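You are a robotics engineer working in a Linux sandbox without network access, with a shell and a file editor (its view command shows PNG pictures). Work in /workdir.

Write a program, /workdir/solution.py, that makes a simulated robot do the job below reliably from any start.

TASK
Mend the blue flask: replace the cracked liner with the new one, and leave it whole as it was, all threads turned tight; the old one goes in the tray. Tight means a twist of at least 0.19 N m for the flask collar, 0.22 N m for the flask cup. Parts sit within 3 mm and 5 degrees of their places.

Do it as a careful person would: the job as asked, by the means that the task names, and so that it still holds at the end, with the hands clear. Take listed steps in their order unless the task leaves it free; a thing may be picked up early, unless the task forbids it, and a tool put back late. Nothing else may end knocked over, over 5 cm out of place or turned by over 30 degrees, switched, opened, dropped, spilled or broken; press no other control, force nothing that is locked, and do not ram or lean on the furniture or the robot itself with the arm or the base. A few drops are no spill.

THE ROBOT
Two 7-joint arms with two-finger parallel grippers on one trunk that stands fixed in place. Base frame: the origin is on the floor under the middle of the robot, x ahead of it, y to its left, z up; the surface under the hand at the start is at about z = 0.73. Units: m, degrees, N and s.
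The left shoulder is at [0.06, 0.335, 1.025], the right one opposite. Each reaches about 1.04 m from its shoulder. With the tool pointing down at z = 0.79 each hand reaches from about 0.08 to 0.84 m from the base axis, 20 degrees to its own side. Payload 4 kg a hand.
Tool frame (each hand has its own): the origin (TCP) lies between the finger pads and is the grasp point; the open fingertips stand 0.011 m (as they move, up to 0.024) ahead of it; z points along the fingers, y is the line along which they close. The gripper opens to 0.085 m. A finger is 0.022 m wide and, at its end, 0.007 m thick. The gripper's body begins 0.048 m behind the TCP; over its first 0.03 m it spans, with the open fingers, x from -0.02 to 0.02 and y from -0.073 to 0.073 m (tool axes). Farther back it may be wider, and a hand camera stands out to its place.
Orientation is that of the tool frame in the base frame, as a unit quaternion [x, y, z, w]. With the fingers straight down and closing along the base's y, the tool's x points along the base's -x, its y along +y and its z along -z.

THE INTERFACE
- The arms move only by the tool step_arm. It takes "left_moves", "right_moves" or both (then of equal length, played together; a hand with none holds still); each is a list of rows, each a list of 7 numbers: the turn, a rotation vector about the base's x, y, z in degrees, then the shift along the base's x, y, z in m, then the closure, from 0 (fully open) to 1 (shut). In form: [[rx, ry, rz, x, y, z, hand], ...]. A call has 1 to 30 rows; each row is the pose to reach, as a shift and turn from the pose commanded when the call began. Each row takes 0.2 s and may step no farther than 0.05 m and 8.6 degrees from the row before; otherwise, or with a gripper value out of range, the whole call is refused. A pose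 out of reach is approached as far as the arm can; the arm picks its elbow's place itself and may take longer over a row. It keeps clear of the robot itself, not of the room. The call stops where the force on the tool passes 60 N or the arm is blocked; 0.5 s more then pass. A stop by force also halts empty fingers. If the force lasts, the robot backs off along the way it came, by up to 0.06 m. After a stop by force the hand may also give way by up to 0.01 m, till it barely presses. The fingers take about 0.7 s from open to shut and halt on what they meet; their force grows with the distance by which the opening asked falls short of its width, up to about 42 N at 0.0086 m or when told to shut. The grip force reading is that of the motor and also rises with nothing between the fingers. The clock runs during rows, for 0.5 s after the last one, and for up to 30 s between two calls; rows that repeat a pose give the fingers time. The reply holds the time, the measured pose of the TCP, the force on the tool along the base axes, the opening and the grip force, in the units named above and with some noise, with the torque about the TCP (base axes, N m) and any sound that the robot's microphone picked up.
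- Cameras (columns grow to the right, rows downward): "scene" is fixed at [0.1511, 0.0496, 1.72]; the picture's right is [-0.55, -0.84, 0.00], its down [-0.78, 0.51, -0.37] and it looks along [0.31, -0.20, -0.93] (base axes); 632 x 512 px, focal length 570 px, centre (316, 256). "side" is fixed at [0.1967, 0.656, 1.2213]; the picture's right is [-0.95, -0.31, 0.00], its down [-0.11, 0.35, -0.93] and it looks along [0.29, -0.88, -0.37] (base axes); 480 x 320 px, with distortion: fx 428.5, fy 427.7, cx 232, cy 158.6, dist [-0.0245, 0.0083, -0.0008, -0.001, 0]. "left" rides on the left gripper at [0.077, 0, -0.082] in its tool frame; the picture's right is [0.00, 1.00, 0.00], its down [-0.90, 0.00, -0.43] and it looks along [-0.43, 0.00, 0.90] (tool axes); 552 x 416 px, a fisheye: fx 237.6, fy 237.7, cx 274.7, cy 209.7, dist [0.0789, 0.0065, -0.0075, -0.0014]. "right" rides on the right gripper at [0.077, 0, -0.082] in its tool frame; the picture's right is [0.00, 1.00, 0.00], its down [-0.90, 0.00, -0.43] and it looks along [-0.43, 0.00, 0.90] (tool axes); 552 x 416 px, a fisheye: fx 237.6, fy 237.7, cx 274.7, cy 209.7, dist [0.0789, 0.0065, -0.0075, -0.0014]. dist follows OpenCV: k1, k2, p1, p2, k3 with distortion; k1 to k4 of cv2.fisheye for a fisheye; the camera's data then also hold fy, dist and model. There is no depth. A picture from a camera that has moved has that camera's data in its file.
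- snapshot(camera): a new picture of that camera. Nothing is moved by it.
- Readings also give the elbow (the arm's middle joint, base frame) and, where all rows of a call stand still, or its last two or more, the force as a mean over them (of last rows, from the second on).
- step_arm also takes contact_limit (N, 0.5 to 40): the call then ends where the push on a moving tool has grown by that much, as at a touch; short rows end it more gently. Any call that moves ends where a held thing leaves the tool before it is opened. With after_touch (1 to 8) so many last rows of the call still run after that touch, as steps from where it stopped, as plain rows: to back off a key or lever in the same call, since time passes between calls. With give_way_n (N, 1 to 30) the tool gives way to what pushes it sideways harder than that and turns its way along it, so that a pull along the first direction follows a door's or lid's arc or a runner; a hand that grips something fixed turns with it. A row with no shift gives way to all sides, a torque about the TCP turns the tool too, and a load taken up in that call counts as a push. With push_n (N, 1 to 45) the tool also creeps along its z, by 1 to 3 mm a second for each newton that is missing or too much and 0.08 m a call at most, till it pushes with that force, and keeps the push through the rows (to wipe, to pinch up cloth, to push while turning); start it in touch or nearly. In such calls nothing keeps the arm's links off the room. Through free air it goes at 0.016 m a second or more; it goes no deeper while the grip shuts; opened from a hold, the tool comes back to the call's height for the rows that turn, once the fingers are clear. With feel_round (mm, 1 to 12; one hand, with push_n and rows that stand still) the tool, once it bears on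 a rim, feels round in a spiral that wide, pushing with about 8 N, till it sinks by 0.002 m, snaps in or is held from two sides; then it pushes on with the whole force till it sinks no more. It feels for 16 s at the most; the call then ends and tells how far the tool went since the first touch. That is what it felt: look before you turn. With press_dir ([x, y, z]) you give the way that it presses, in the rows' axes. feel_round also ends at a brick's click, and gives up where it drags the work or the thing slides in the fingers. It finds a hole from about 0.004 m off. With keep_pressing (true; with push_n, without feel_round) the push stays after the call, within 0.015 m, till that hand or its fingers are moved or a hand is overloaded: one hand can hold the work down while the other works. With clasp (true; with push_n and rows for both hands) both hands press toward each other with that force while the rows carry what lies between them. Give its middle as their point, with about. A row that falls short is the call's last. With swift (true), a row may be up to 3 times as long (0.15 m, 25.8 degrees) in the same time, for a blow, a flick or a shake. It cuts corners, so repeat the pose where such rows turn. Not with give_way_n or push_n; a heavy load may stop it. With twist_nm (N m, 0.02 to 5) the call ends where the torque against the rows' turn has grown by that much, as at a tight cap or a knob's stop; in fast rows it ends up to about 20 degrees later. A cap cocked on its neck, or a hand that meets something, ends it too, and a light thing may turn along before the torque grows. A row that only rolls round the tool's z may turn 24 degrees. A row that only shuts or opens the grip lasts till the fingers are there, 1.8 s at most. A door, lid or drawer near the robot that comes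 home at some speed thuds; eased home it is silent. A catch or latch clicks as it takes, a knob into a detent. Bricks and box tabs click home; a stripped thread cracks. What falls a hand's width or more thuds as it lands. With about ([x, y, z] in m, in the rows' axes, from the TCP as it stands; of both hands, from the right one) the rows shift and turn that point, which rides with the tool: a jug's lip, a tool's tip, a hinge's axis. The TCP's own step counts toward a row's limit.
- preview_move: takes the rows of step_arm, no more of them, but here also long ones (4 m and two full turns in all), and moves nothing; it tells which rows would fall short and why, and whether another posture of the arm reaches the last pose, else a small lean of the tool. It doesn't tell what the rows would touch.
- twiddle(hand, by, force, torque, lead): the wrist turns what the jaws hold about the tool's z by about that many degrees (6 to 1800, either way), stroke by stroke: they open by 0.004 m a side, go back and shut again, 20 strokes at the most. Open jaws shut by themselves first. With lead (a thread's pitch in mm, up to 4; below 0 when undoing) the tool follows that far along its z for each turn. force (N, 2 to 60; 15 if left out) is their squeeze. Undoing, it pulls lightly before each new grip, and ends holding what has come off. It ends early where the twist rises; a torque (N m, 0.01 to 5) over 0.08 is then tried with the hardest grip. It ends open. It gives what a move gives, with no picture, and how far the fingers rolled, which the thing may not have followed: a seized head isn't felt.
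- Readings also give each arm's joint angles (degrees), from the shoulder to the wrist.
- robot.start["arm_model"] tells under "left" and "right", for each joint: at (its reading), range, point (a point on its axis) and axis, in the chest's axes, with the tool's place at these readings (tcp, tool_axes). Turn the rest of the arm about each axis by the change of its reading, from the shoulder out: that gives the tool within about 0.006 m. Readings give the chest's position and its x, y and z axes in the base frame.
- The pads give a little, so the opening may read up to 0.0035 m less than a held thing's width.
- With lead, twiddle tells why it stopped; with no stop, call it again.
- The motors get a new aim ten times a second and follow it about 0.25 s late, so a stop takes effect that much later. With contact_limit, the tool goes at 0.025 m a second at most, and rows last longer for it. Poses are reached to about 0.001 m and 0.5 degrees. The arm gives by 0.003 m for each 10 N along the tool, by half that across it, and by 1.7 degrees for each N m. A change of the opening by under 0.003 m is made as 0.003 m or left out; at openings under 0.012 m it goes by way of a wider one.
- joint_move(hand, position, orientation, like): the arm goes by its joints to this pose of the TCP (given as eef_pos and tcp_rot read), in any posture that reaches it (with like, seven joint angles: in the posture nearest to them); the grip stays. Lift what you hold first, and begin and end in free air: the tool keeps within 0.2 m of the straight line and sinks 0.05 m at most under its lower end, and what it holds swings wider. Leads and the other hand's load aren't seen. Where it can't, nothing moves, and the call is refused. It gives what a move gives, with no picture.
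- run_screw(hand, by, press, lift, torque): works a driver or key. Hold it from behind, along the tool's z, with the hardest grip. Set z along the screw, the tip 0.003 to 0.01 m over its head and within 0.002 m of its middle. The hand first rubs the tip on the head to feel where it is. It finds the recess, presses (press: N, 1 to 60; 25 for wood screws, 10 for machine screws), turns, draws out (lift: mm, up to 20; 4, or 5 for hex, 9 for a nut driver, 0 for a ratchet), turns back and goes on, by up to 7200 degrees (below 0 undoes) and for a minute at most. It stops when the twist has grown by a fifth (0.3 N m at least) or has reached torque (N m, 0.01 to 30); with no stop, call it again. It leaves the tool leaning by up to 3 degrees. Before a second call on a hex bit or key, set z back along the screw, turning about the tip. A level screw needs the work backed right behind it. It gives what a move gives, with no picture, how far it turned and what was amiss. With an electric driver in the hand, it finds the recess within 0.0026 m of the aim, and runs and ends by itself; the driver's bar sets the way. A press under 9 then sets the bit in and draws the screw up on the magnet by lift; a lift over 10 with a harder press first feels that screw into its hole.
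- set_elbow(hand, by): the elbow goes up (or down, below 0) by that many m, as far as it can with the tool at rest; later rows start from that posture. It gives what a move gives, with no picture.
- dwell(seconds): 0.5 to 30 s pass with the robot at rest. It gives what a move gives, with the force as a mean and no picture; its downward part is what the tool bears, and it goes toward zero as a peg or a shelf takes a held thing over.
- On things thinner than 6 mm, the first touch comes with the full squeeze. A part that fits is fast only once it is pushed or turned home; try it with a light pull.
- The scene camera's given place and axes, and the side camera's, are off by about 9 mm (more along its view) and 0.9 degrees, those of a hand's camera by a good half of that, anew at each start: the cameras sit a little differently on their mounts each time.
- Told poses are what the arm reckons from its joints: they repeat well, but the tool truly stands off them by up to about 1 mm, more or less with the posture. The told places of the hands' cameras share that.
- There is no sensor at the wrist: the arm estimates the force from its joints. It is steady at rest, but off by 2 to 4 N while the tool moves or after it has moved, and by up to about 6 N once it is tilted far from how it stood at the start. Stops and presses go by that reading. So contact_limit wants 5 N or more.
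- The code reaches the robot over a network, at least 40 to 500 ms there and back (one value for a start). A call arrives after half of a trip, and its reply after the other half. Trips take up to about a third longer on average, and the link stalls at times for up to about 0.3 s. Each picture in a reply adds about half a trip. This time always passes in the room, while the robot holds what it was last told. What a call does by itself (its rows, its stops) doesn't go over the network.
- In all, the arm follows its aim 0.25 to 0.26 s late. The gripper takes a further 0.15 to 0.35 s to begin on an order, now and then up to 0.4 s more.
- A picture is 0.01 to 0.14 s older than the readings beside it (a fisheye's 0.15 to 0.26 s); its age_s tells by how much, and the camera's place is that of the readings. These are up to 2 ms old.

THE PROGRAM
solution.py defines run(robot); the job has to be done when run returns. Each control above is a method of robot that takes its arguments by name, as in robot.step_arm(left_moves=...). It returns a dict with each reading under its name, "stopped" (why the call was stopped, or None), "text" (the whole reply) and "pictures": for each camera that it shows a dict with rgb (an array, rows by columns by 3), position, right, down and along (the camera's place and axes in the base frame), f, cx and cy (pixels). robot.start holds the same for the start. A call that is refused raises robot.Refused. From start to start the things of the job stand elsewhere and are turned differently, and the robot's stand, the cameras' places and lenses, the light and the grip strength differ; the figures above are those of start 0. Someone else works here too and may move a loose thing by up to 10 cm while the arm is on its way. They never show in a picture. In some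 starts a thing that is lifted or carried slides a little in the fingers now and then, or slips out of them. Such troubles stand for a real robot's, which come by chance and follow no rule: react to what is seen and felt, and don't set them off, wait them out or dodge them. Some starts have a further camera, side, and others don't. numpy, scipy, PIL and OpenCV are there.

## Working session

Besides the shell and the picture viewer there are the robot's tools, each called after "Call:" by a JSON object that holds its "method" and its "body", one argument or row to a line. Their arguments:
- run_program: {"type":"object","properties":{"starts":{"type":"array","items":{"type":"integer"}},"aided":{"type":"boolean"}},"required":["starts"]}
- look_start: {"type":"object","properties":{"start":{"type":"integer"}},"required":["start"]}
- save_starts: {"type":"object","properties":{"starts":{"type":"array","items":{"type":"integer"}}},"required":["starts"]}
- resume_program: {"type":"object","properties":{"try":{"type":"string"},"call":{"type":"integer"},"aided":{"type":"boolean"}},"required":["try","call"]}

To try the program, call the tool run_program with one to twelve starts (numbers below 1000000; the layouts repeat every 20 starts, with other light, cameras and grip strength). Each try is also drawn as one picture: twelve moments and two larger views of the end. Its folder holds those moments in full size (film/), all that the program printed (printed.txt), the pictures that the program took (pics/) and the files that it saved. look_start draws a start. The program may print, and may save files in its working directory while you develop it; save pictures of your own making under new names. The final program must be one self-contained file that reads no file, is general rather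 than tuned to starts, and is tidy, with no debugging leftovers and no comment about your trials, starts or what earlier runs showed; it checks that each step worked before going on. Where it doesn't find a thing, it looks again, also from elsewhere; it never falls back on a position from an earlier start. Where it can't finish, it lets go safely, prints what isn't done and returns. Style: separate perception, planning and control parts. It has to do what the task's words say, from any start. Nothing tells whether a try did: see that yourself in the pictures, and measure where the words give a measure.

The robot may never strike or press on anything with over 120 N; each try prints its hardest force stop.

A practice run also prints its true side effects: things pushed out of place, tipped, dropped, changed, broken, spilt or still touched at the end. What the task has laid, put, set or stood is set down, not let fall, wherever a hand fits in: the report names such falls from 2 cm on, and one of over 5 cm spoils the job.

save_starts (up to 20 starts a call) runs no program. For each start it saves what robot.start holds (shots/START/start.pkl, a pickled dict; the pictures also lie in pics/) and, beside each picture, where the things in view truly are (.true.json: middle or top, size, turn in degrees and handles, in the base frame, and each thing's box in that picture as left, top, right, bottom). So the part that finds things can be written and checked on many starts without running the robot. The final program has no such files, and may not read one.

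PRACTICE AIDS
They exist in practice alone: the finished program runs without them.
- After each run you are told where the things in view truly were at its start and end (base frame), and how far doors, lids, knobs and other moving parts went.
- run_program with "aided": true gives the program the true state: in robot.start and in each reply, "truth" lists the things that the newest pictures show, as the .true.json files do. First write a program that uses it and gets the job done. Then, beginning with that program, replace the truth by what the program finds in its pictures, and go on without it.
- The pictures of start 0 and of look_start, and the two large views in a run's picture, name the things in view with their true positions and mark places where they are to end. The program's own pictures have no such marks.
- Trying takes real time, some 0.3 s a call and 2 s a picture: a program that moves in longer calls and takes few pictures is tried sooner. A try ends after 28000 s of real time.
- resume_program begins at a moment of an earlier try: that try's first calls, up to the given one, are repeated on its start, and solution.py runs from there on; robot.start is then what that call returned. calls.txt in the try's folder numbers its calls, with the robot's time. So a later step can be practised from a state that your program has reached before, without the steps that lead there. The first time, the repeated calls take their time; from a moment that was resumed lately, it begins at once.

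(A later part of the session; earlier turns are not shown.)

Call:
{"method": "run_program", "body": {
  "starts": [1000,1001,1002,1003,1004,1005,1006,1007,62014,62018,730019,555502]
}}

```text
start 1000: the program ran to its end; ended at 995 s after 505 calls; force stops 0; side effects: none; picture: runs/039_start1000/film.png
truly, at the start (base frame, m): flask casing middle [0.593, -0.05, 0.805], turned -63.0 degrees; new liner middle [0.469, 0.129, 0.817], turned -103.0 degrees; flask cup middle [0.593, -0.05, 0.896], turned -63.0 degrees; tray top [0.515, -0.29, 0.734], turned -90.0 degrees; tray middle [0.515, -0.29, 0.745], turned -90.0 degrees
truly, at the end (base frame, m): flask casing middle [0.591, -0.049, 0.805], turned -63.0 degrees; new liner middle [0.591, -0.048, 0.825], turned 142.0 degrees; flask stopper middle [0.521, -0.071, 0.745], turned -52.0 degrees; flask collar middle [0.591, -0.049, 0.887], turned -140.0 degrees; flask cup middle [0.46, -0.1, 0.77], turned 133.0 degrees; cracked liner middle [0.518, -0.291, 0.821], turned 5.0 degrees; tray top [0.515, -0.29, 0.734], turned -90.0 degrees; tray middle [0.515, -0.29, 0.745], turned -90.0 degrees; teal mailer right inner wall middle [0.445, 0.408, 0.731], turned to -0.0 degrees (shut 90.0, open 0.0); teal mailer right wall top middle [0.445, 0.435, 0.731], turned to -0.0 degrees (shut 90.0, open 0.0); lemon box middle [0.565, 0.305, 0.739], turned -4.0 degrees; teal mailer right outer wall middle [0.445, 0.462, 0.731], turned to -0.0 degrees (shut 90.0, open 0.0); teal mailer right front ear middle [0.373, 0.469, 0.731], turned to -0.0 degrees (shut 90.0, open 0.0); lime box middle [0.585, 0.385, 0.739], turned 3.0 degrees; teal mailer right back ear middle [0.517, 0.469, 0.731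], turned to 0.0 degrees (shut 90.0, open 0.0)
truly, parts that move: teal mailer right inner wall turns from 90 (shut) to 0 (open) degrees: -0 at the start, -0 to -0 on the way, -0 at the end; teal mailer right wall top turns from 90 (shut) to 0 (open) degrees: -0 at the start, -0 to -0 on the way, -0 at the end; teal mailer right outer wall turns from 90 (shut) to 0 (open) degrees: -0 at the start, -0 to -0 on the way, -0 at the end; teal mailer right front ear turns from 90 (shut) to 0 (open) degrees: -0 at the start, -0 to -0 on the way, -0 at the end; teal mailer right back ear turns from 90 (shut) to 0 (open) degrees: 0 at the start, 0 to 0 on the way, 0 at the end; teal mailer right lid wing turns from 90 (shut) to 0 (open) degrees: 0 at the start, 0 to 0 on the way, 0 at the end
Trouble: the stopper cannot be gripped where it stands.
Trouble: there is no room to hold the flask.
Trouble: there is no room to hold the flask.
Trouble: there is no room to hold the flask.
Trouble: there is no room to hold the flask.
Trouble: there is no room to hold the flask.
Trouble: there is no room to hold the flask.
Trouble: there is no room to hold the flask.
Trouble: there is no room to hold the flask.
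Trouble: there is no room to hold the flask.
Trouble: there is no room to hold the flask.
Trouble: there is no room to hold the flask.
Not done: the stopper is not known to be in place on the flask.
Not done: the cup is not known to be in place on the flask.
Not done: the cracked liner is not known to be in the tray.

start 1001: the program ran to its end; ended at 734 s after 306 calls; force stops 0; side effects: none; picture: runs/039_start1001/film.png
truly, at the start (base frame, m): flask casing middle [0.311, 0.143, 0.805], turned -142.0 degrees; new liner middle [0.428, 0.115, 0.817], turned -56.0 degrees; flask cup middle [0.311, 0.143, 0.896], turned -142.0 degrees; tray top [0.464, -0.04, 0.734], turned 83.0 degrees; tray middle [0.464, -0.04, 0.745], turned 83.0 degrees; lemon box middle [0.465, 0.405, 0.739], turned -4.0 degrees; lime box middle [0.485, 0.485, 0.739], turned 3.0 degrees; teal mailer right inner wall middle [0.345, 0.508, 0.731], turned to -0.0 degrees (shut 90.0, open 0.0); teal mailer right lid wing middle [0.493, 0.577, 0.731], turned to 0.0 degrees (shut 90.0, open 0.0); teal mailer right back ear middle [0.417, 0.569, 0.731], turned to 0.0 degrees (shut 90.0, open 0.0); teal mailer right wall top middle [0.345, 0.535, 0.731], turned to -0.0 degrees (shut 90.0, open 0.0); teal mailer right outer wall middle [0.345, 0.562, 0.731], turned to -0.0 degrees (shut 90.0, open 0.0); leaflet middle [0.717, -0.093, 0.863], turned -93.0 degrees
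truly, at the end (base frame, m): flask casing middle [0.312, 0.143, 0.805], turned -143.0 degrees; new liner middle [0.312, 0.144, 0.825], turned -146.0 degrees; flask cup middle [0.312, 0.143, 0.896], turned -55.0 degrees; cracked liner middle [0.465, -0.041, 0.821], turned -70.0 degrees; tray top [0.464, -0.04, 0.734], turned 83.0 degrees; lemon box middle [0.465, 0.405, 0.739], turned -4.0 degrees; teal mailer right inner wall middle [0.345, 0.508, 0.731], turned to -0.0 degrees (shut 90.0, open 0.0); teal mailer right wall top middle [0.345, 0.535, 0.731], turned to -0.0 degrees (shut 90.0, open 0.0); lime box middle [0.485, 0.485, 0.739], turned 3.0 degrees; teal mailer right outer wall middle [0.345, 0.562, 0.731], turned to -0.0 degrees (shut 90.0, open 0.0); teal mailer right front ear middle [0.272, 0.569, 0.731], turned to -0.0 degrees (shut 90.0, open 0.0); teal mailer right back ear middle [0.417, 0.569, 0.731], turned to 0.0 degrees (shut 90.0, open 0.0); tray middle [0.464, -0.04, 0.745], turned 83.0 degrees
truly, parts that move: teal mailer right inner wall turns from 90 (shut) to 0 (open) degrees: -0 at the start, -0 to -0 on the way, -0 at the end; teal mailer right lid wing turns from 90 (shut) to 0 (open) degrees: 0 at the start, 0 to 0 on the way, 0 at the end; teal mailer right back ear turns from 90 (shut) to 0 (open) degrees: 0 at the start, 0 to 0 on the way, 0 at the end; teal mailer right wall top turns from 90 (shut) to 0 (open) degrees: -0 at the start, -0 to -0 on the way, -0 at the end; teal mailer right outer wall turns from 90 (shut) to 0 (open) degrees: -0 at the start, -0 to -0 on the way, -0 at the end; teal mailer right front ear turns from 90 (shut) to 0 (open) degrees: -0 at the start, -0 to -0 on the way, -0 at the end; teal mailer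 front wall turns from 90 (shut) to 0 (open) degrees: 0 at the start, 0 to 0 on the way, 0 at the end; teal mailer back wall turns from 90 (shut) to 0 (open) degrees: -0 at the start, -0 to -0 on the way, -0 at the end
Done: the flask is mended and the cracked liner is in the tray.

start 1002: the program ran to its end; ended at 820 s after 368 calls; force stops 0; side effects: none; picture: runs/039_start1002/film.png
truly, at the start (base frame, m): flask casing middle [0.514, 0.096, 0.805], turned -117.0 degrees; new liner middle [0.464, 0.196, 0.817], turned -163.0 degrees; flask cup middle [0.514, 0.096, 0.896], turned -117.0 degrees; tray top [0.415, -0.19, 0.734], turned -90.0 degrees; lemon box middle [0.465, 0.405, 0.739], turned -4.0 degrees; lime box middle [0.485, 0.485, 0.739], turned 3.0 degrees; teal mailer right inner wall middle [0.345, 0.508, 0.731], turned to -0.0 degrees (shut 90.0, open 0.0); tray middle [0.415, -0.19, 0.745], turned -90.0 degrees; teal mailer right wall top middle [0.345, 0.535, 0.731], turned to -0.0 degrees (shut 90.0, open 0.0); leaflet middle [0.75, 0.125, 0.863], turned -96.0 degrees
truly, at the end (base frame, m): flask casing middle [0.513, 0.096, 0.805], turned -121.0 degrees; new liner middle [0.513, 0.096, 0.825], turned 56.0 degrees; flask cup middle [0.513, 0.096, 0.896], turned -31.0 degrees; cracked liner middle [0.414, -0.193, 0.821], turned -40.0 degrees; tray top [0.415, -0.19, 0.734], turned -90.0 degrees; lemon box middle [0.465, 0.405, 0.739], turned -4.0 degrees; leaflet middle [0.75, 0.125, 0.863], turned -96.0 degrees; tray middle [0.415, -0.19, 0.745], turned -90.0 degrees; lime box middle [0.485, 0.485, 0.739], turned 3.0 degrees; teal mailer right inner wall middle [0.345, 0.508, 0.731], turned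 to -0.0 degrees (shut 90.0, open 0.0); teal mailer right wall top middle [0.345, 0.535, 0.731], turned to -0.0 degrees (shut 90.0, open 0.0); teal mailer right back ear middle [0.417, 0.569, 0.731], turned to 0.0 degrees (shut 90.0, open 0.0)
truly, parts that move: teal mailer right inner wall turns from 90 (shut) to 0 (open) degrees: -0 at the start, -0 to -0 on the way, -0 at the end; teal mailer right wall top turns from 90 (shut) to 0 (open) degrees: -0 at the start, -0 to -0 on the way, -0 at the end; teal mailer right back ear turns from 90 (shut) to 0 (open) degrees: 0 at the start, 0 to 0 on the way, 0 at the end; teal mailer right lid wing turns from 90 (shut) to 0 (open) degrees: 0 at the start, 0 to 0 on the way, 0 at the end; teal mailer right outer wall turns from 90 (shut) to 0 (open) degrees: -0 at the start, -0 to -0 on the way, -0 at the end; teal mailer right front ear turns from 90 (shut) to 0 (open) degrees: -0 at the start, -0 to -0 on the way, -0 at the end
Done: the flask is mended and the cracked liner is in the tray.

start 1003: the program ran to its end; ended at 642 s after 324 calls; force stops 0; side effects: none; picture: runs/039_start1003/film.png
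truly, at the start (base frame, m): flask casing middle [0.468, -0.076, 0.805], turned -37.0 degrees; new liner middle [0.589, -0.082, 0.817], turned -54.0 degrees; flask cup middle [0.468, -0.076, 0.896], turned -37.0 degrees; tray top [0.465, -0.29, 0.734], turned -90.0 degrees; tray middle [0.465, -0.29, 0.745], turned -90.0 degrees
truly, at the end (base frame, m): flask casing middle [0.469, -0.075, 0.805], turned -38.0 degrees; new liner middle [0.47, -0.075, 0.825], turned -140.0 degrees; flask cup middle [0.469, -0.075, 0.896], turned 50.0 degrees; cracked liner middle [0.466, -0.293, 0.821], turned 42.0 degrees; tray top [0.465, -0.29, 0.734], turned -90.0 degrees; leaflet middle [0.755, 0.014, 0.863], turned -88.0 degrees; lemon box middle [0.515, 0.305, 0.739], turned -4.0 degrees; tray middle [0.465, -0.29, 0.745], turned -90.0 degrees; lime box middle [0.535, 0.385, 0.739], turned 3.0 degrees
truly, parts that move: teal mailer right inner wall turns from 90 (shut) to 0 (open) degrees: -0 at the start, -0 to -0 on the way, -0 at the end; teal mailer right wall top turns from 90 (shut) to 0 (open) degrees: -0 at the start, -0 to -0 on the way, -0 at the end; teal mailer right outer wall turns from 90 (shut) to 0 (open) degrees: -0 at the start, -0 to -0 on the way, -0 at the end; teal mailer right back ear turns from 90 (shut) to 0 (open) degrees: 0 at the start, 0 to 0 on the way, 0 at the end; teal mailer right front ear turns from 90 (shut) to 0 (open) degrees: -0 at the start, -0 to -0 on the way, -0 at the end; teal mailer right lid wing turns from 90 (shut) to 0 (open) degrees: 0 at the start, 0 to 0 on the way, 0 at the end
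Done: the flask is mended and the cracked liner is in the tray.

start 1004: the program ran to its end; ended at 667 s after 365 calls; force stops 0; side effects: none; picture: runs/039_start1004/film.png
truly, at the start (base frame, m): flask casing middle [0.604, 0.167, 0.805], turned -80.0 degrees; new liner middle [0.696, 0.273, 0.817], turned -92.0 degrees; flask cup middle [0.604, 0.167, 0.896], turned -80.0 degrees; tray top [0.477, -0.038, 0.734], turned -168.0 degrees; tray middle [0.477, -0.038, 0.745], turned -168.0 degrees; lemon box middle [0.565, 0.405, 0.739], turned -4.0 degrees; teal mailer right inner wall middle [0.445, 0.508, 0.731], turned to -0.0 degrees (shut 90.0, open 0.0); teal mailer right wall top middle [0.445, 0.535, 0.731], turned to -0.0 degrees (shut 90.0, open 0.0); lime box middle [0.585, 0.485, 0.739], turned 3.0 degrees; teal mailer right outer wall middle [0.445, 0.562, 0.731], turned to -0.0 degrees (shut 90.0, open 0.0); teal mailer right back ear middle [0.517, 0.569, 0.731], turned to 0.0 degrees (shut 90.0, open 0.0); teal mailer right front ear middle [0.373, 0.569, 0.731], turned to -0.0 degrees (shut 90.0, open 0.0); teal mailer right lid wing middle [0.593, 0.577, 0.731], turned to 0.0 degrees (shut 90.0, open 0.0); teal mailer middle [0.445, 0.67, 0.731], turned -90.0 degrees; teal mailer back wall middle [0.519, 0.67, 0.731], turned to -0.0 degrees (shut 90.0, open 0.0)
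truly, at the end (base frame, m): flask casing middle [0.604, 0.168, 0.805], turned -88.0 degrees; new liner middle [0.604, 0.168, 0.825], turned 147.0 degrees; flask cup middle [0.604, 0.168, 0.896], turned -14.0 degrees; cracked liner middle [0.476, -0.038, 0.821], turned 2.0 degrees; tray top [0.477, -0.038, 0.734], turned -168.0 degrees; lemon box middle [0.565, 0.405, 0.739], turned -4.0 degrees; lime box middle [0.585, 0.485, 0.739], turned 3.0 degrees; teal mailer right inner wall middle [0.445, 0.508, 0.731], turned to -0.0 degrees (shut 90.0, open 0.0); teal mailer right wall top middle [0.445, 0.535, 0.731], turned to -0.0 degrees (shut 90.0, open 0.0); tray middle [0.477, -0.038, 0.745], turned -168.0 degrees; teal mailer right front ear middle [0.373, 0.569, 0.731], turned to -0.0 degrees (shut 90.0, open 0.0)
truly, parts that move: teal mailer right inner wall turns from 90 (shut) to 0 (open) degrees: -0 at the start, -0 to -0 on the way, -0 at the end; teal mailer right wall top turns from 90 (shut) to 0 (open) degrees: -0 at the start, -0 to -0 on the way, -0 at the end; teal mailer right outer wall turns from 90 (shut) to 0 (open) degrees: -0 at the start, -0 to -0 on the way, -0 at the end; teal mailer right back ear turns from 90 (shut) to 0 (open) degrees: 0 at the start, 0 to 0 on the way, 0 at the end; teal mailer right front ear turns from 90 (shut) to 0 (open) degrees: -0 at the start, -0 to -0 on the way, -0 at the end; teal mailer right lid wing turns from 90 (shut) to 0 (open) degrees: 0 at the start, 0 to 0 on the way, 0 at the end; teal mailer back wall turns from 90 (shut) to 0 (open) degrees: -0 at the start, -0 to -0 on the way, -0 at the end; teal mailer tuck flap turns from 90 (shut) to 0 (open) degrees: -0 at the start, -0 to -0 on the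 way, -0 at the end
Done: the flask is mended and the cracked liner is in the tray.

start 1005: the program ran to its end; ended at 731 s after 361 calls; force stops 0; side effects: none; picture: runs/039_start1005/film.png
truly, at the start (base frame, m): flask casing middle [0.453, 0.132, 0.805], turned -162.0 degrees; new liner middle [0.33, 0.096, 0.817], turned -113.0 degrees; flask cup middle [0.453, 0.132, 0.896], turned -162.0 degrees; tray top [0.415, -0.19, 0.734], turned -90.0 degrees; tray middle [0.415, -0.19, 0.745], turned -90.0 degrees; leaflet middle [0.672, 0.068, 0.863], turned -96.0 degrees
truly, at the end (base frame, m): flask casing middle [0.454, 0.131, 0.805], turned -165.0 degrees; new liner middle [0.455, 0.131, 0.825], turned 133.0 degrees; flask cup middle [0.454, 0.131, 0.896], turned -76.0 degrees; cracked liner middle [0.415, -0.19, 0.821], turned -100.0 degrees; tray top [0.415, -0.19, 0.734], turned -90.0 degrees; lemon box middle [0.465, 0.405, 0.739], turned -4.0 degrees; leaflet middle [0.672, 0.068, 0.863], turned -96.0 degrees; lime box middle [0.485, 0.485, 0.739], turned 3.0 degrees; tray middle [0.415, -0.19, 0.745], turned -90.0 degrees; teal mailer right inner wall middle [0.345, 0.508, 0.731], turned to -0.0 degrees (shut 90.0, open 0.0); teal mailer right wall top middle [0.345, 0.535, 0.731], turned to -0.0 degrees (shut 90.0, open 0.0); teal mailer right back ear middle [0.417, 0.569, 0.731], turned to 0.0 degrees (shut 90.0, open 0.0); teal mailer right outer wall middle [0.345, 0.562, 0.731], turned to -0.0 degrees (shut 90.0, open 0.0); teal mailer right lid wing middle [0.493, 0.577, 0.731], turned to 0.0 degrees (shut 90.0, open 0.0); teal mailer right front ear middle [0.273, 0.569, 0.731], turned to -0.0 degrees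 (shut 90.0, open 0.0)
truly, parts that move: teal mailer right inner wall turns from 90 (shut) to 0 (open) degrees: -0 at the start, -0 to -0 on the way, -0 at the end; teal mailer right wall top turns from 90 (shut) to 0 (open) degrees: -0 at the start, -0 to -0 on the way, -0 at the end; teal mailer right back ear turns from 90 (shut) to 0 (open) degrees: 0 at the start, 0 to 0 on the way, 0 at the end; teal mailer right outer wall turns from 90 (shut) to 0 (open) degrees: -0 at the start, -0 to -0 on the way, -0 at the end; teal mailer right lid wing turns from 90 (shut) to 0 (open) degrees: 0 at the start, 0 to 0 on the way, 0 at the end; teal mailer right front ear turns from 90 (shut) to 0 (open) degrees: -0 at the start, -0 to -0 on the way, -0 at the end
Done: the flask is mended and the cracked liner is in the tray.

start 1006: the program ran to its end; ended at 761 s after 382 calls; force stops 0; side effects: none; picture: runs/039_start1006/film.png
truly, at the start (base frame, m): flask casing middle [0.438, 0.033, 0.805], turned -127.0 degrees; new liner middle [0.569, 0.217, 0.817], turned -35.0 degrees; flask cup middle [0.438, 0.033, 0.896], turned -127.0 degrees; tray top [0.565, -0.24, 0.734], turned -90.0 degrees; tray middle [0.565, -0.24, 0.745], turned -90.0 degrees
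truly, at the end (base frame, m): flask casing middle [0.437, 0.034, 0.805], turned -134.0 degrees; new liner middle [0.437, 0.034, 0.825], turned -146.0 degrees; flask cup middle [0.437, 0.034, 0.896], turned -40.0 degrees; cracked liner middle [0.567, -0.24, 0.821], turned -71.0 degrees; lemon box middle [0.615, 0.355, 0.739], turned -4.0 degrees; tray middle [0.565, -0.24, 0.745], turned -90.0 degrees; teal mailer right inner wall middle [0.495, 0.458, 0.731], turned to -0.0 degrees (shut 90.0, open 0.0); teal mailer right wall top middle [0.495, 0.485, 0.731], turned to -0.0 degrees (shut 90.0, open 0.0); lime box middle [0.635, 0.435, 0.739], turned 3.0 degrees
truly, parts that move: teal mailer right inner wall turns from 90 (shut) to 0 (open) degrees: -0 at the start, -0 to -0 on the way, -0 at the end; teal mailer right wall top turns from 90 (shut) to 0 (open) degrees: -0 at the start, -0 to -0 on the way, -0 at the end; teal mailer right outer wall turns from 90 (shut) to 0 (open) degrees: -0 at the start, -0 to -0 on the way, -0 at the end; teal mailer right back ear turns from 90 (shut) to 0 (open) degrees: 0 at the start, 0 to 0 on the way, 0 at the end; teal mailer right front ear turns from 90 (shut) to 0 (open) degrees: -0 at the start, -0 to -0 on the way, -0 at the end; teal mailer right lid wing turns from 90 (shut) to 0 (open) degrees: 0 at the start, 0 to 0 on the way, 0 at the end; teal mailer back wall turns from 90 (shut) to 0 (open) degrees: -0 at the start, -0 to -0 on the way, -0 at the end
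Done: the flask is mended and the cracked liner is in the tray.

start 1007: the program ran to its end; ended at 600 s after 326 calls; force stops 0; side effects: none; picture: runs/039_start1007/film.png
truly, at the start (base frame, m): flask casing middle [0.494, 0.02, 0.805], turned -11.0 degrees; new liner middle [0.4, 0.175, 0.817], turned -158.0 degrees; flask cup middle [0.494, 0.02, 0.896], turned -11.0 degrees; tray top [0.415, -0.19, 0.734], turned -90.0 degrees; tray middle [0.415, -0.19, 0.745], turned -90.0 degrees
truly, at the end (base frame, m): flask casing middle [0.494, 0.02, 0.805], turned -13.0 degrees; new liner middle [0.358, 0.08, 0.817], turned -174.0 degrees; flask stopper middle [0.28, -0.04, 0.745], turned 58.0 degrees; flask collar middle [0.382, -0.153, 0.752], turned -81.0 degrees; flask cup middle [0.38, -0.061, 0.77], turned -176.0 degrees; cracked liner middle [0.494, 0.02, 0.825], turned -13.0 degrees; tray top [0.417, -0.183, 0.734], turned -91.0 degrees; tray middle [0.417, -0.183, 0.745], turned -91.0 degrees; lemon box middle [0.465, 0.405, 0.739], turned -4.0 degrees; leaflet middle [0.716, 0.073, 0.863], turned -91.0 degrees
truly, parts that move: teal mailer right inner wall turns from 90 (shut) to 0 (open) degrees: -0 at the start, -0 to -0 on the way, -0 at the end; teal mailer right wall top turns from 90 (shut) to 0 (open) degrees: -0 at the start, -0 to -0 on the way, -0 at the end; teal mailer right outer wall turns from 90 (shut) to 0 (open) degrees: -0 at the start, -0 to -0 on the way, -0 at the end; teal mailer right back ear turns from 90 (shut) to 0 (open) degrees: 0 at the start, 0 to 0 on the way, 0 at the end; teal mailer right lid wing turns from 90 (shut) to 0 (open) degrees: 0 at the start, 0 to 0 on the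 way, 0 at the end
Trouble: things do not keep their places.
Trouble: things do not keep their places.
Trouble: things do not keep their places.
Trouble: things do not keep their places.
Trouble: things do not keep their places.
Trouble: things do not keep their places.
Trouble: things do not keep their places.
Trouble: things do not keep their places.
Trouble: things do not keep their places.
Trouble: things do not keep their places.
Trouble: things do not keep their places.
Trouble: things do not keep their places.
Not done: the new liner is not known to be in place on the flask.
Not done: the collar is not known to be in place on the flask.
Not done: the stopper is not known to be in place on the flask.
Not done: the cup is not known to be in place on the flask.
Not done: the cracked liner is not known to be in the tray.

start 62014: the program ran to its end; ended at 773 s after 379 calls; force stops 0; side effects: none; picture: runs/039_start62014/film.png
truly, at the start (base frame, m): flask casing middle [0.51, 0.164, 0.805], turned -94.0 degrees; new liner middle [0.527, 0.247, 0.817], turned 124.0 degrees; flask cup middle [0.51, 0.164, 0.896], turned -94.0 degrees; tray top [0.328, 0.045, 0.734], turned 18.0 degrees; tray middle [0.328, 0.045, 0.745], turned 18.0 degrees; lemon box middle [0.465, 0.405, 0.739], turned -4.0 degrees
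truly, at the end (base frame, m): flask casing middle [0.509, 0.164, 0.805], turned -99.0 degrees; new liner middle [0.509, 0.163, 0.825], turned -47.0 degrees; flask cup middle [0.509, 0.164, 0.896], turned -5.0 degrees; cracked liner middle [0.326, 0.043, 0.821], turned 2.0 degrees; tray top [0.328, 0.045, 0.734], turned 18.0 degrees; lemon box middle [0.465, 0.405, 0.739], turned -4.0 degrees; lime box middle [0.485, 0.485, 0.739], turned 3.0 degrees; teal mailer right inner wall middle [0.345, 0.508, 0.731], turned to -0.0 degrees (shut 90.0, open 0.0); teal mailer right lid wing middle [0.493, 0.577, 0.731], turned to 0.0 degrees (shut 90.0, open 0.0); teal mailer right wall top middle [0.345, 0.535, 0.731], turned to -0.0 degrees (shut 90.0, open 0.0); teal mailer right back ear middle [0.417, 0.569, 0.731], turned to 0.0 degrees (shut 90.0, open 0.0); tray middle [0.328, 0.045, 0.745], turned 18.0 degrees; teal mailer right outer wall middle [0.345, 0.562, 0.731], turned to -0.0 degrees (shut 90.0, open 0.0); teal mailer right front ear middle [0.273, 0.569, 0.731], turned to -0.0 degrees (shut 90.0, open 0.0)
truly, parts that move: teal mailer right inner wall turns from 90 (shut) to 0 (open) degrees: -0 at the start, -0 to -0 on the way, -0 at the end; teal mailer right wall top turns from 90 (shut) to 0 (open) degrees: -0 at the start, -0 to -0 on the way, -0 at the end; teal mailer right lid wing turns from 90 (shut) to 0 (open) degrees: 0 at the start, 0 to 0 on the way, 0 at the end; teal mailer right back ear turns from 90 (shut) to 0 (open) degrees: 0 at the start, 0 to 0 on the way, 0 at the end; teal mailer right outer wall turns from 90 (shut) to 0 (open) degrees: -0 at the start, -0 to -0 on the way, -0 at the end; teal mailer right front ear turns from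 90 (shut) to 0 (open) degrees: -0 at the start, -0 to -0 on the way, -0 at the end; teal mailer lid turns from 90 (shut) to 0 (open) degrees: -0 at the start, -0 to -0 on the way, -0 at the end; teal mailer tuck flap turns from 90 (shut) to 0 (open) degrees: -0 at the start, -0 to -0 on the way, -0 at the end
Done: the flask is mended and the cracked liner is in the tray.

start 62018: the program ran to its end; ended at 617 s after 336 calls; force stops 0; side effects: none; picture: runs/039_start62018/film.png
truly, at the start (base frame, m): flask casing middle [0.593, 0.078, 0.805], turned -109.0 degrees; new liner middle [0.436, 0.014, 0.817], turned 150.0 degrees; flask cup middle [0.593, 0.078, 0.896], turned -109.0 degrees; tray top [0.515, -0.19, 0.734], turned -90.0 degrees; tray middle [0.515, -0.19, 0.745], turned -90.0 degrees
truly, at the end (base frame, m): flask casing middle [0.592, 0.077, 0.805], turned -116.0 degrees; new liner middle [0.592, 0.077, 0.825], turned 15.0 degrees; flask cup middle [0.592, 0.077, 0.896], turned -24.0 degrees; cracked liner middle [0.517, -0.191, 0.821], turned 29.0 degrees; tray top [0.515, -0.19, 0.734], turned -90.0 degrees; lemon box middle [0.565, 0.405, 0.739], turned -4.0 degrees; leaflet middle [0.843, -0.025, 0.863], turned -100.0 degrees; lime box middle [0.585, 0.485, 0.739], turned 3.0 degrees; tray middle [0.515, -0.19, 0.745], turned -90.0 degrees; teal mailer right inner wall middle [0.445, 0.508, 0.731], turned to -0.0 degrees (shut 90.0, open 0.0)
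truly, parts that move: teal mailer right inner wall turns from 90 (shut) to 0 (open) degrees: -0 at the start, -0 to -0 on the way, -0 at the end; teal mailer right wall top turns from 90 (shut) to 0 (open) degrees: -0 at the start, -0 to -0 on the way, -0 at the end; teal mailer right back ear turns from 90 (shut) to 0 (open) degrees: 0 at the start, 0 to 0 on the way, 0 at the end; teal mailer right lid wing turns from 90 (shut) to 0 (open) degrees: 0 at the start, 0 to 0 on the way, 0 at the end; teal mailer right outer wall turns from 90 (shut) to 0 (open) degrees: -0 at the start, -0 to -0 on the way, -0 at the end; teal mailer right front ear turns from 90 (shut) to 0 (open) degrees: -0 at the start, -0 to -0 on the way, -0 at the end
Done: the flask is mended and the cracked liner is in the tray.

start 730019: the program ran to its end; ended at 618 s after 346 calls; force stops 0; side effects: none; picture: runs/039_start730019/film.png
truly, at the start (base frame, m): flask casing middle [0.485, -0.036, 0.805], turned -116.0 degrees; new liner middle [0.466, 0.122, 0.817], turned 170.0 degrees; flask cup middle [0.485, -0.036, 0.896], turned -116.0 degrees; tray top [0.415, -0.19, 0.734], turned -90.0 degrees; tray middle [0.415, -0.19, 0.745], turned -90.0 degrees
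truly, at the end (base frame, m): flask casing middle [0.485, -0.034, 0.805], turned -118.0 degrees; new liner middle [0.486, -0.034, 0.825], turned 40.0 degrees; flask cup middle [0.485, -0.034, 0.896], turned -28.0 degrees; cracked liner middle [0.416, -0.19, 0.821], turned -42.0 degrees; tray top [0.415, -0.19, 0.734], turned -90.0 degrees; leaflet middle [0.673, -0.087, 0.863], turned -92.0 degrees; tray middle [0.415, -0.19, 0.745], turned -90.0 degrees; lemon box middle [0.465, 0.405, 0.739], turned -4.0 degrees
truly, parts that move: teal mailer right inner wall turns from 90 (shut) to 0 (open) degrees: -0 at the start, -0 to -0 on the way, -0 at the end; teal mailer right wall top turns from 90 (shut) to 0 (open) degrees: -0 at the start, -0 to -0 on the way, -0 at the end; teal mailer right outer wall turns from 90 (shut) to 0 (open) degrees: -0 at the start, -0 to -0 on the way, -0 at the end; teal mailer right front ear turns from 90 (shut) to 0 (open) degrees: -0 at the start, -0 to -0 on the way, -0 at the end
Done: the flask is mended and the cracked liner is in the tray.

start 555502: the program ran to its end; ended at 805 s after 389 calls; force stops 0; side effects: none; picture: runs/039_start555502/film.png
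truly, at the start (base frame, m): flask casing middle [0.514, 0.096, 0.805], turned -117.0 degrees; new liner middle [0.464, 0.196, 0.817], turned -163.0 degrees; flask cup middle [0.514, 0.096, 0.896], turned -117.0 degrees; tray top [0.415, -0.19, 0.734], turned -90.0 degrees; tray middle [0.415, -0.19, 0.745], turned -90.0 degrees
truly, at the end (base frame, m): flask casing middle [0.514, 0.095, 0.805], turned -124.0 degrees; new liner middle [0.514, 0.094, 0.825], turned 156.0 degrees; flask cup middle [0.514, 0.095, 0.896], turned -33.0 degrees; cracked liner middle [0.417, -0.191, 0.821], turned -49.0 degrees; tray top [0.415, -0.19, 0.734], turned -90.0 degrees; lemon box middle [0.465, 0.405, 0.739], turned -4.0 degrees; leaflet middle [0.75, 0.125, 0.863], turned -96.0 degrees; tray middle [0.415, -0.19, 0.745], turned -90.0 degrees; lime box middle [0.485, 0.485, 0.739], turned 3.0 degrees; teal mailer right inner wall middle [0.345, 0.508, 0.731], turned to -0.0 degrees (shut 90.0, open 0.0); teal mailer right wall top middle [0.345, 0.535, 0.731], turned to -0.0 degrees (shut 90.0, open 0.0); teal mailer right back ear middle [0.417, 0.569, 0.731], turned to 0.0 degrees (shut 90.0, open 0.0)
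truly, parts that move: teal mailer right inner wall turns from 90 (shut) to 0 (open) degrees: -0 at the start, -0 to -0 on the way, -0 at the end; teal mailer right wall top turns from 90 (shut) to 0 (open) degrees: -0 at the start, -0 to -0 on the way, -0 at the end; teal mailer right back ear turns from 90 (shut) to 0 (open) degrees: 0 at the start, 0 to 0 on the way, 0 at the end; teal mailer right lid wing turns from 90 (shut) to 0 (open) degrees: 0 at the start, 0 to 0 on the way, 0 at the end; teal mailer right outer wall turns from 90 (shut) to 0 (open) degrees: -0 at the start, -0 to -0 on the way, -0 at the end; teal mailer right front ear turns from 90 (shut) to 0 (open) degrees: -0 at the start, -0 to -0 on the way, -0 at the end
Done: the flask is mended and the cracked liner is in the tray.
```

View /workdir/runs/039_start1000/film.png

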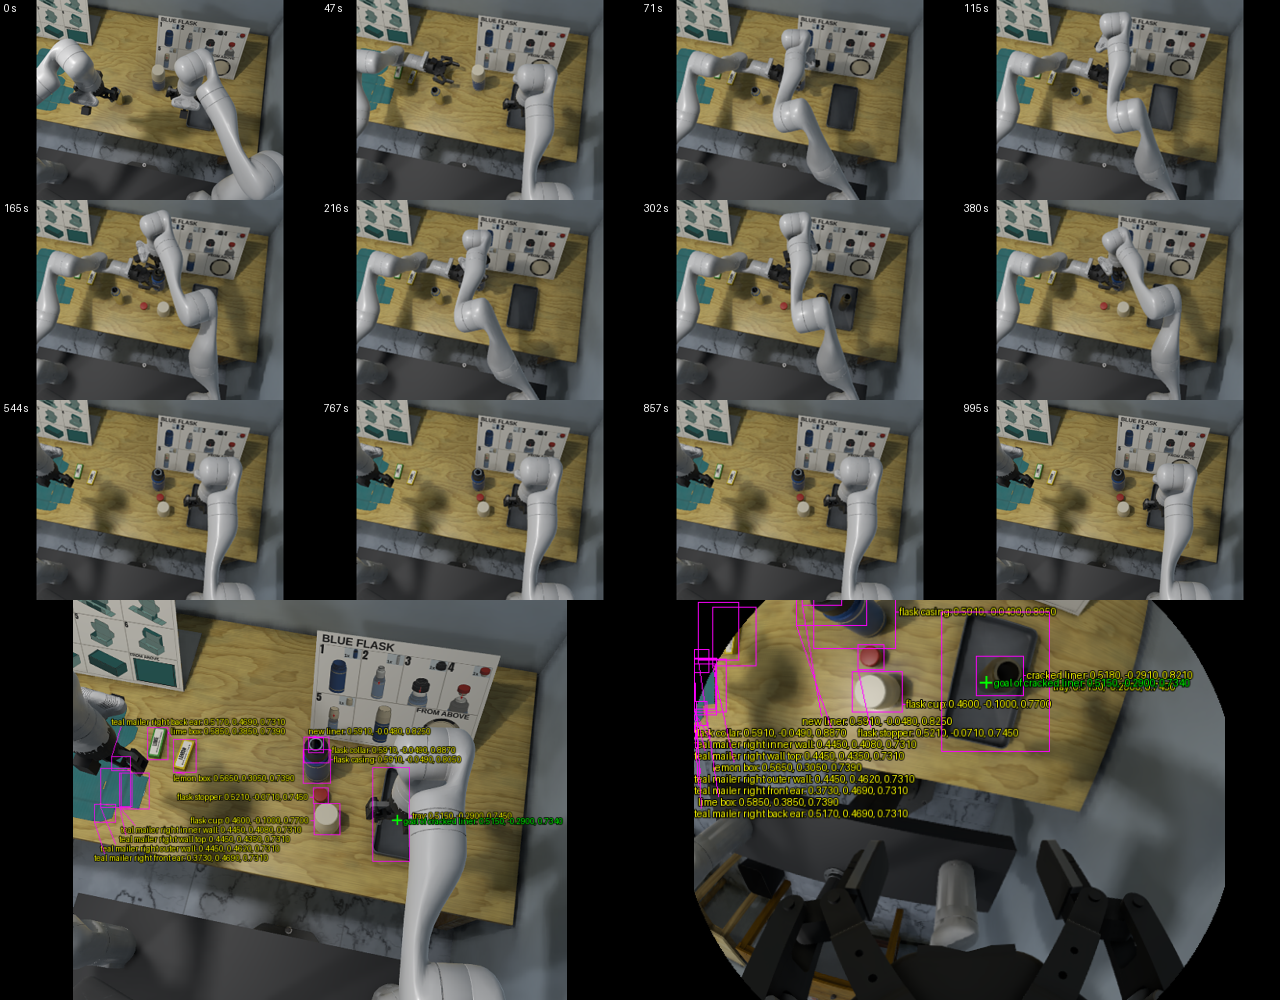

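View /workdir/runs/039_start1007/film.png

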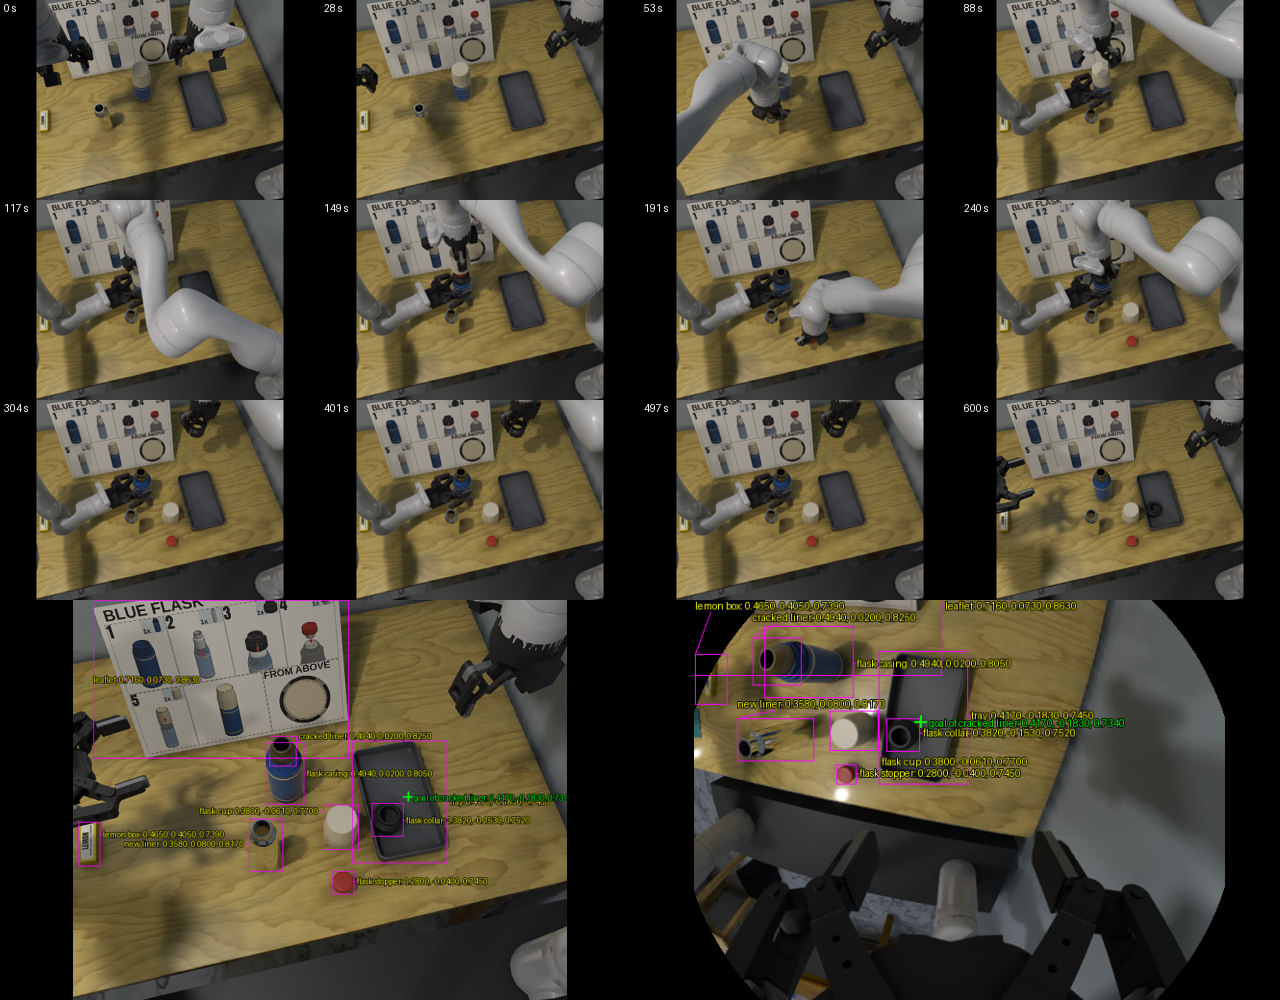

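```bash
cd /workdir && ls src dev && wc -l src/*.py && cat dev/mk.sh && cat dev/final.py && ls runs/039_start1000 runs/039_start1007
```

```text
dev:
col.py
e1.py
e10.py
e2.py
e3.py
e4.py
e5.py
e6.py
e7.py
e8.py
e9.py
final.py
geo.py
hook.py
jumps.py
lay.py
lib.py
log.txt
mk.sh
mont.py
rec.py
replay.py
s1.py
s2.py
show.py
t1.py
t10.py
t11.py
t12.py
t13.py
t14.py
t15.py
t16.py
t17.py
t18.py
t19.py
t2.py
t20.py
t21.py
t22.py
t23.py
t24.py
t25.py
t26.py
t3.py
t30.py
t31.py
t4.py
t5.py
t6.py
t7.py
t8.py
t9.py
x1.py
x2.py
x_back.py
x_drop.py
x_fall.py
x_lean.py
x_snag.py
x_trouble.py
xlib.py

src:
a_head.py
b_view.py
c_find.py
d_plan.py
e_control.py
f_job.py
  137 src/a_head.py
  224 src/b_view.py
  259 src/c_find.py
  441 src/d_plan.py
  209 src/e_control.py
  520 src/f_job.py
 1790 total
#!/bin/bash
# mk.sh [experiment]: development build with the logging hook
cd /workdir; cat src/*.py "$@" dev/hook.py > solution.py; python -c "import solution"
# final.py: solution.py from src without the development logging
import glob,re,ast,builtins
s=''.join(open(p).read() for p in sorted(glob.glob('/workdir/src/*.py')))
s=s.replace('def say(*a):\n    pass\n\n\n','')
s=''.join(l for l in s.splitlines(True) if not re.match(r'\s*say\(',l) and l.strip()!='self.heights = heights')
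assert 'say(' not in s
open('/workdir/solution.py','w').write(s)
for i,l in enumerate(s.splitlines(),1):
    if len(l)>120 or l!=l.rstrip(): print('LONG',i,len(l),l.strip()[:70])
tree=ast.parse(s)
loads={n.id for n in ast.walk(tree) if isinstance(n,ast.Name) and isinstance(n.ctx,ast.Load)}|{n.attr for n in ast.walk(tree) if isinstance(n,ast.Attribute) and isinstance(n.ctx,ast.Load)}
for n in ast.walk(tree):
    if isinstance(n,(ast.FunctionDef,ast.ClassDef)) and n.name not in loads and not n.name.startswith('__') and n.name!='run': print('UNUSED def',n.name)
    if isinstance(n,(ast.Import,ast.ImportFrom)):
        for a in n.names:
            if (a.asname or a.name) not in loads: print('UNUSED import',a.name)
    if isinstance(n,ast.Attribute) and isinstance(n.ctx,ast.Store) and n.attr not in loads: print('UNUSED attr',n.attr)
    if isinstance(n,ast.FunctionDef):
        L={m.id for m in ast.walk(n) if isinstance(m,ast.Name) and isinstance(m.ctx,ast.Load)}
        S={m.id for m in ast.walk(n) if isinstance(m,ast.Name) and isinstance(m.ctx,ast.Store)}|{a.arg for a in n.args.args}
        for v in S-L-{'_','self'}: print('UNUSED var',n.name,v)
for n in tree.body:
    if isinstance(n,ast.Assign):
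        for m in ast.walk(n):
            if isinstance(m,ast.Name) and isinstance(m.ctx,ast.Store) and m.id not in loads: print('UNUSED const',m.id)
print(len(s.splitlines()),'lines')
runs/039_start1000:
calls.txt
film
film.png
pics
printed.txt
solution.py

runs/039_start1007:
calls.txt
film
film.png
pics
printed.txt
solution.py
```

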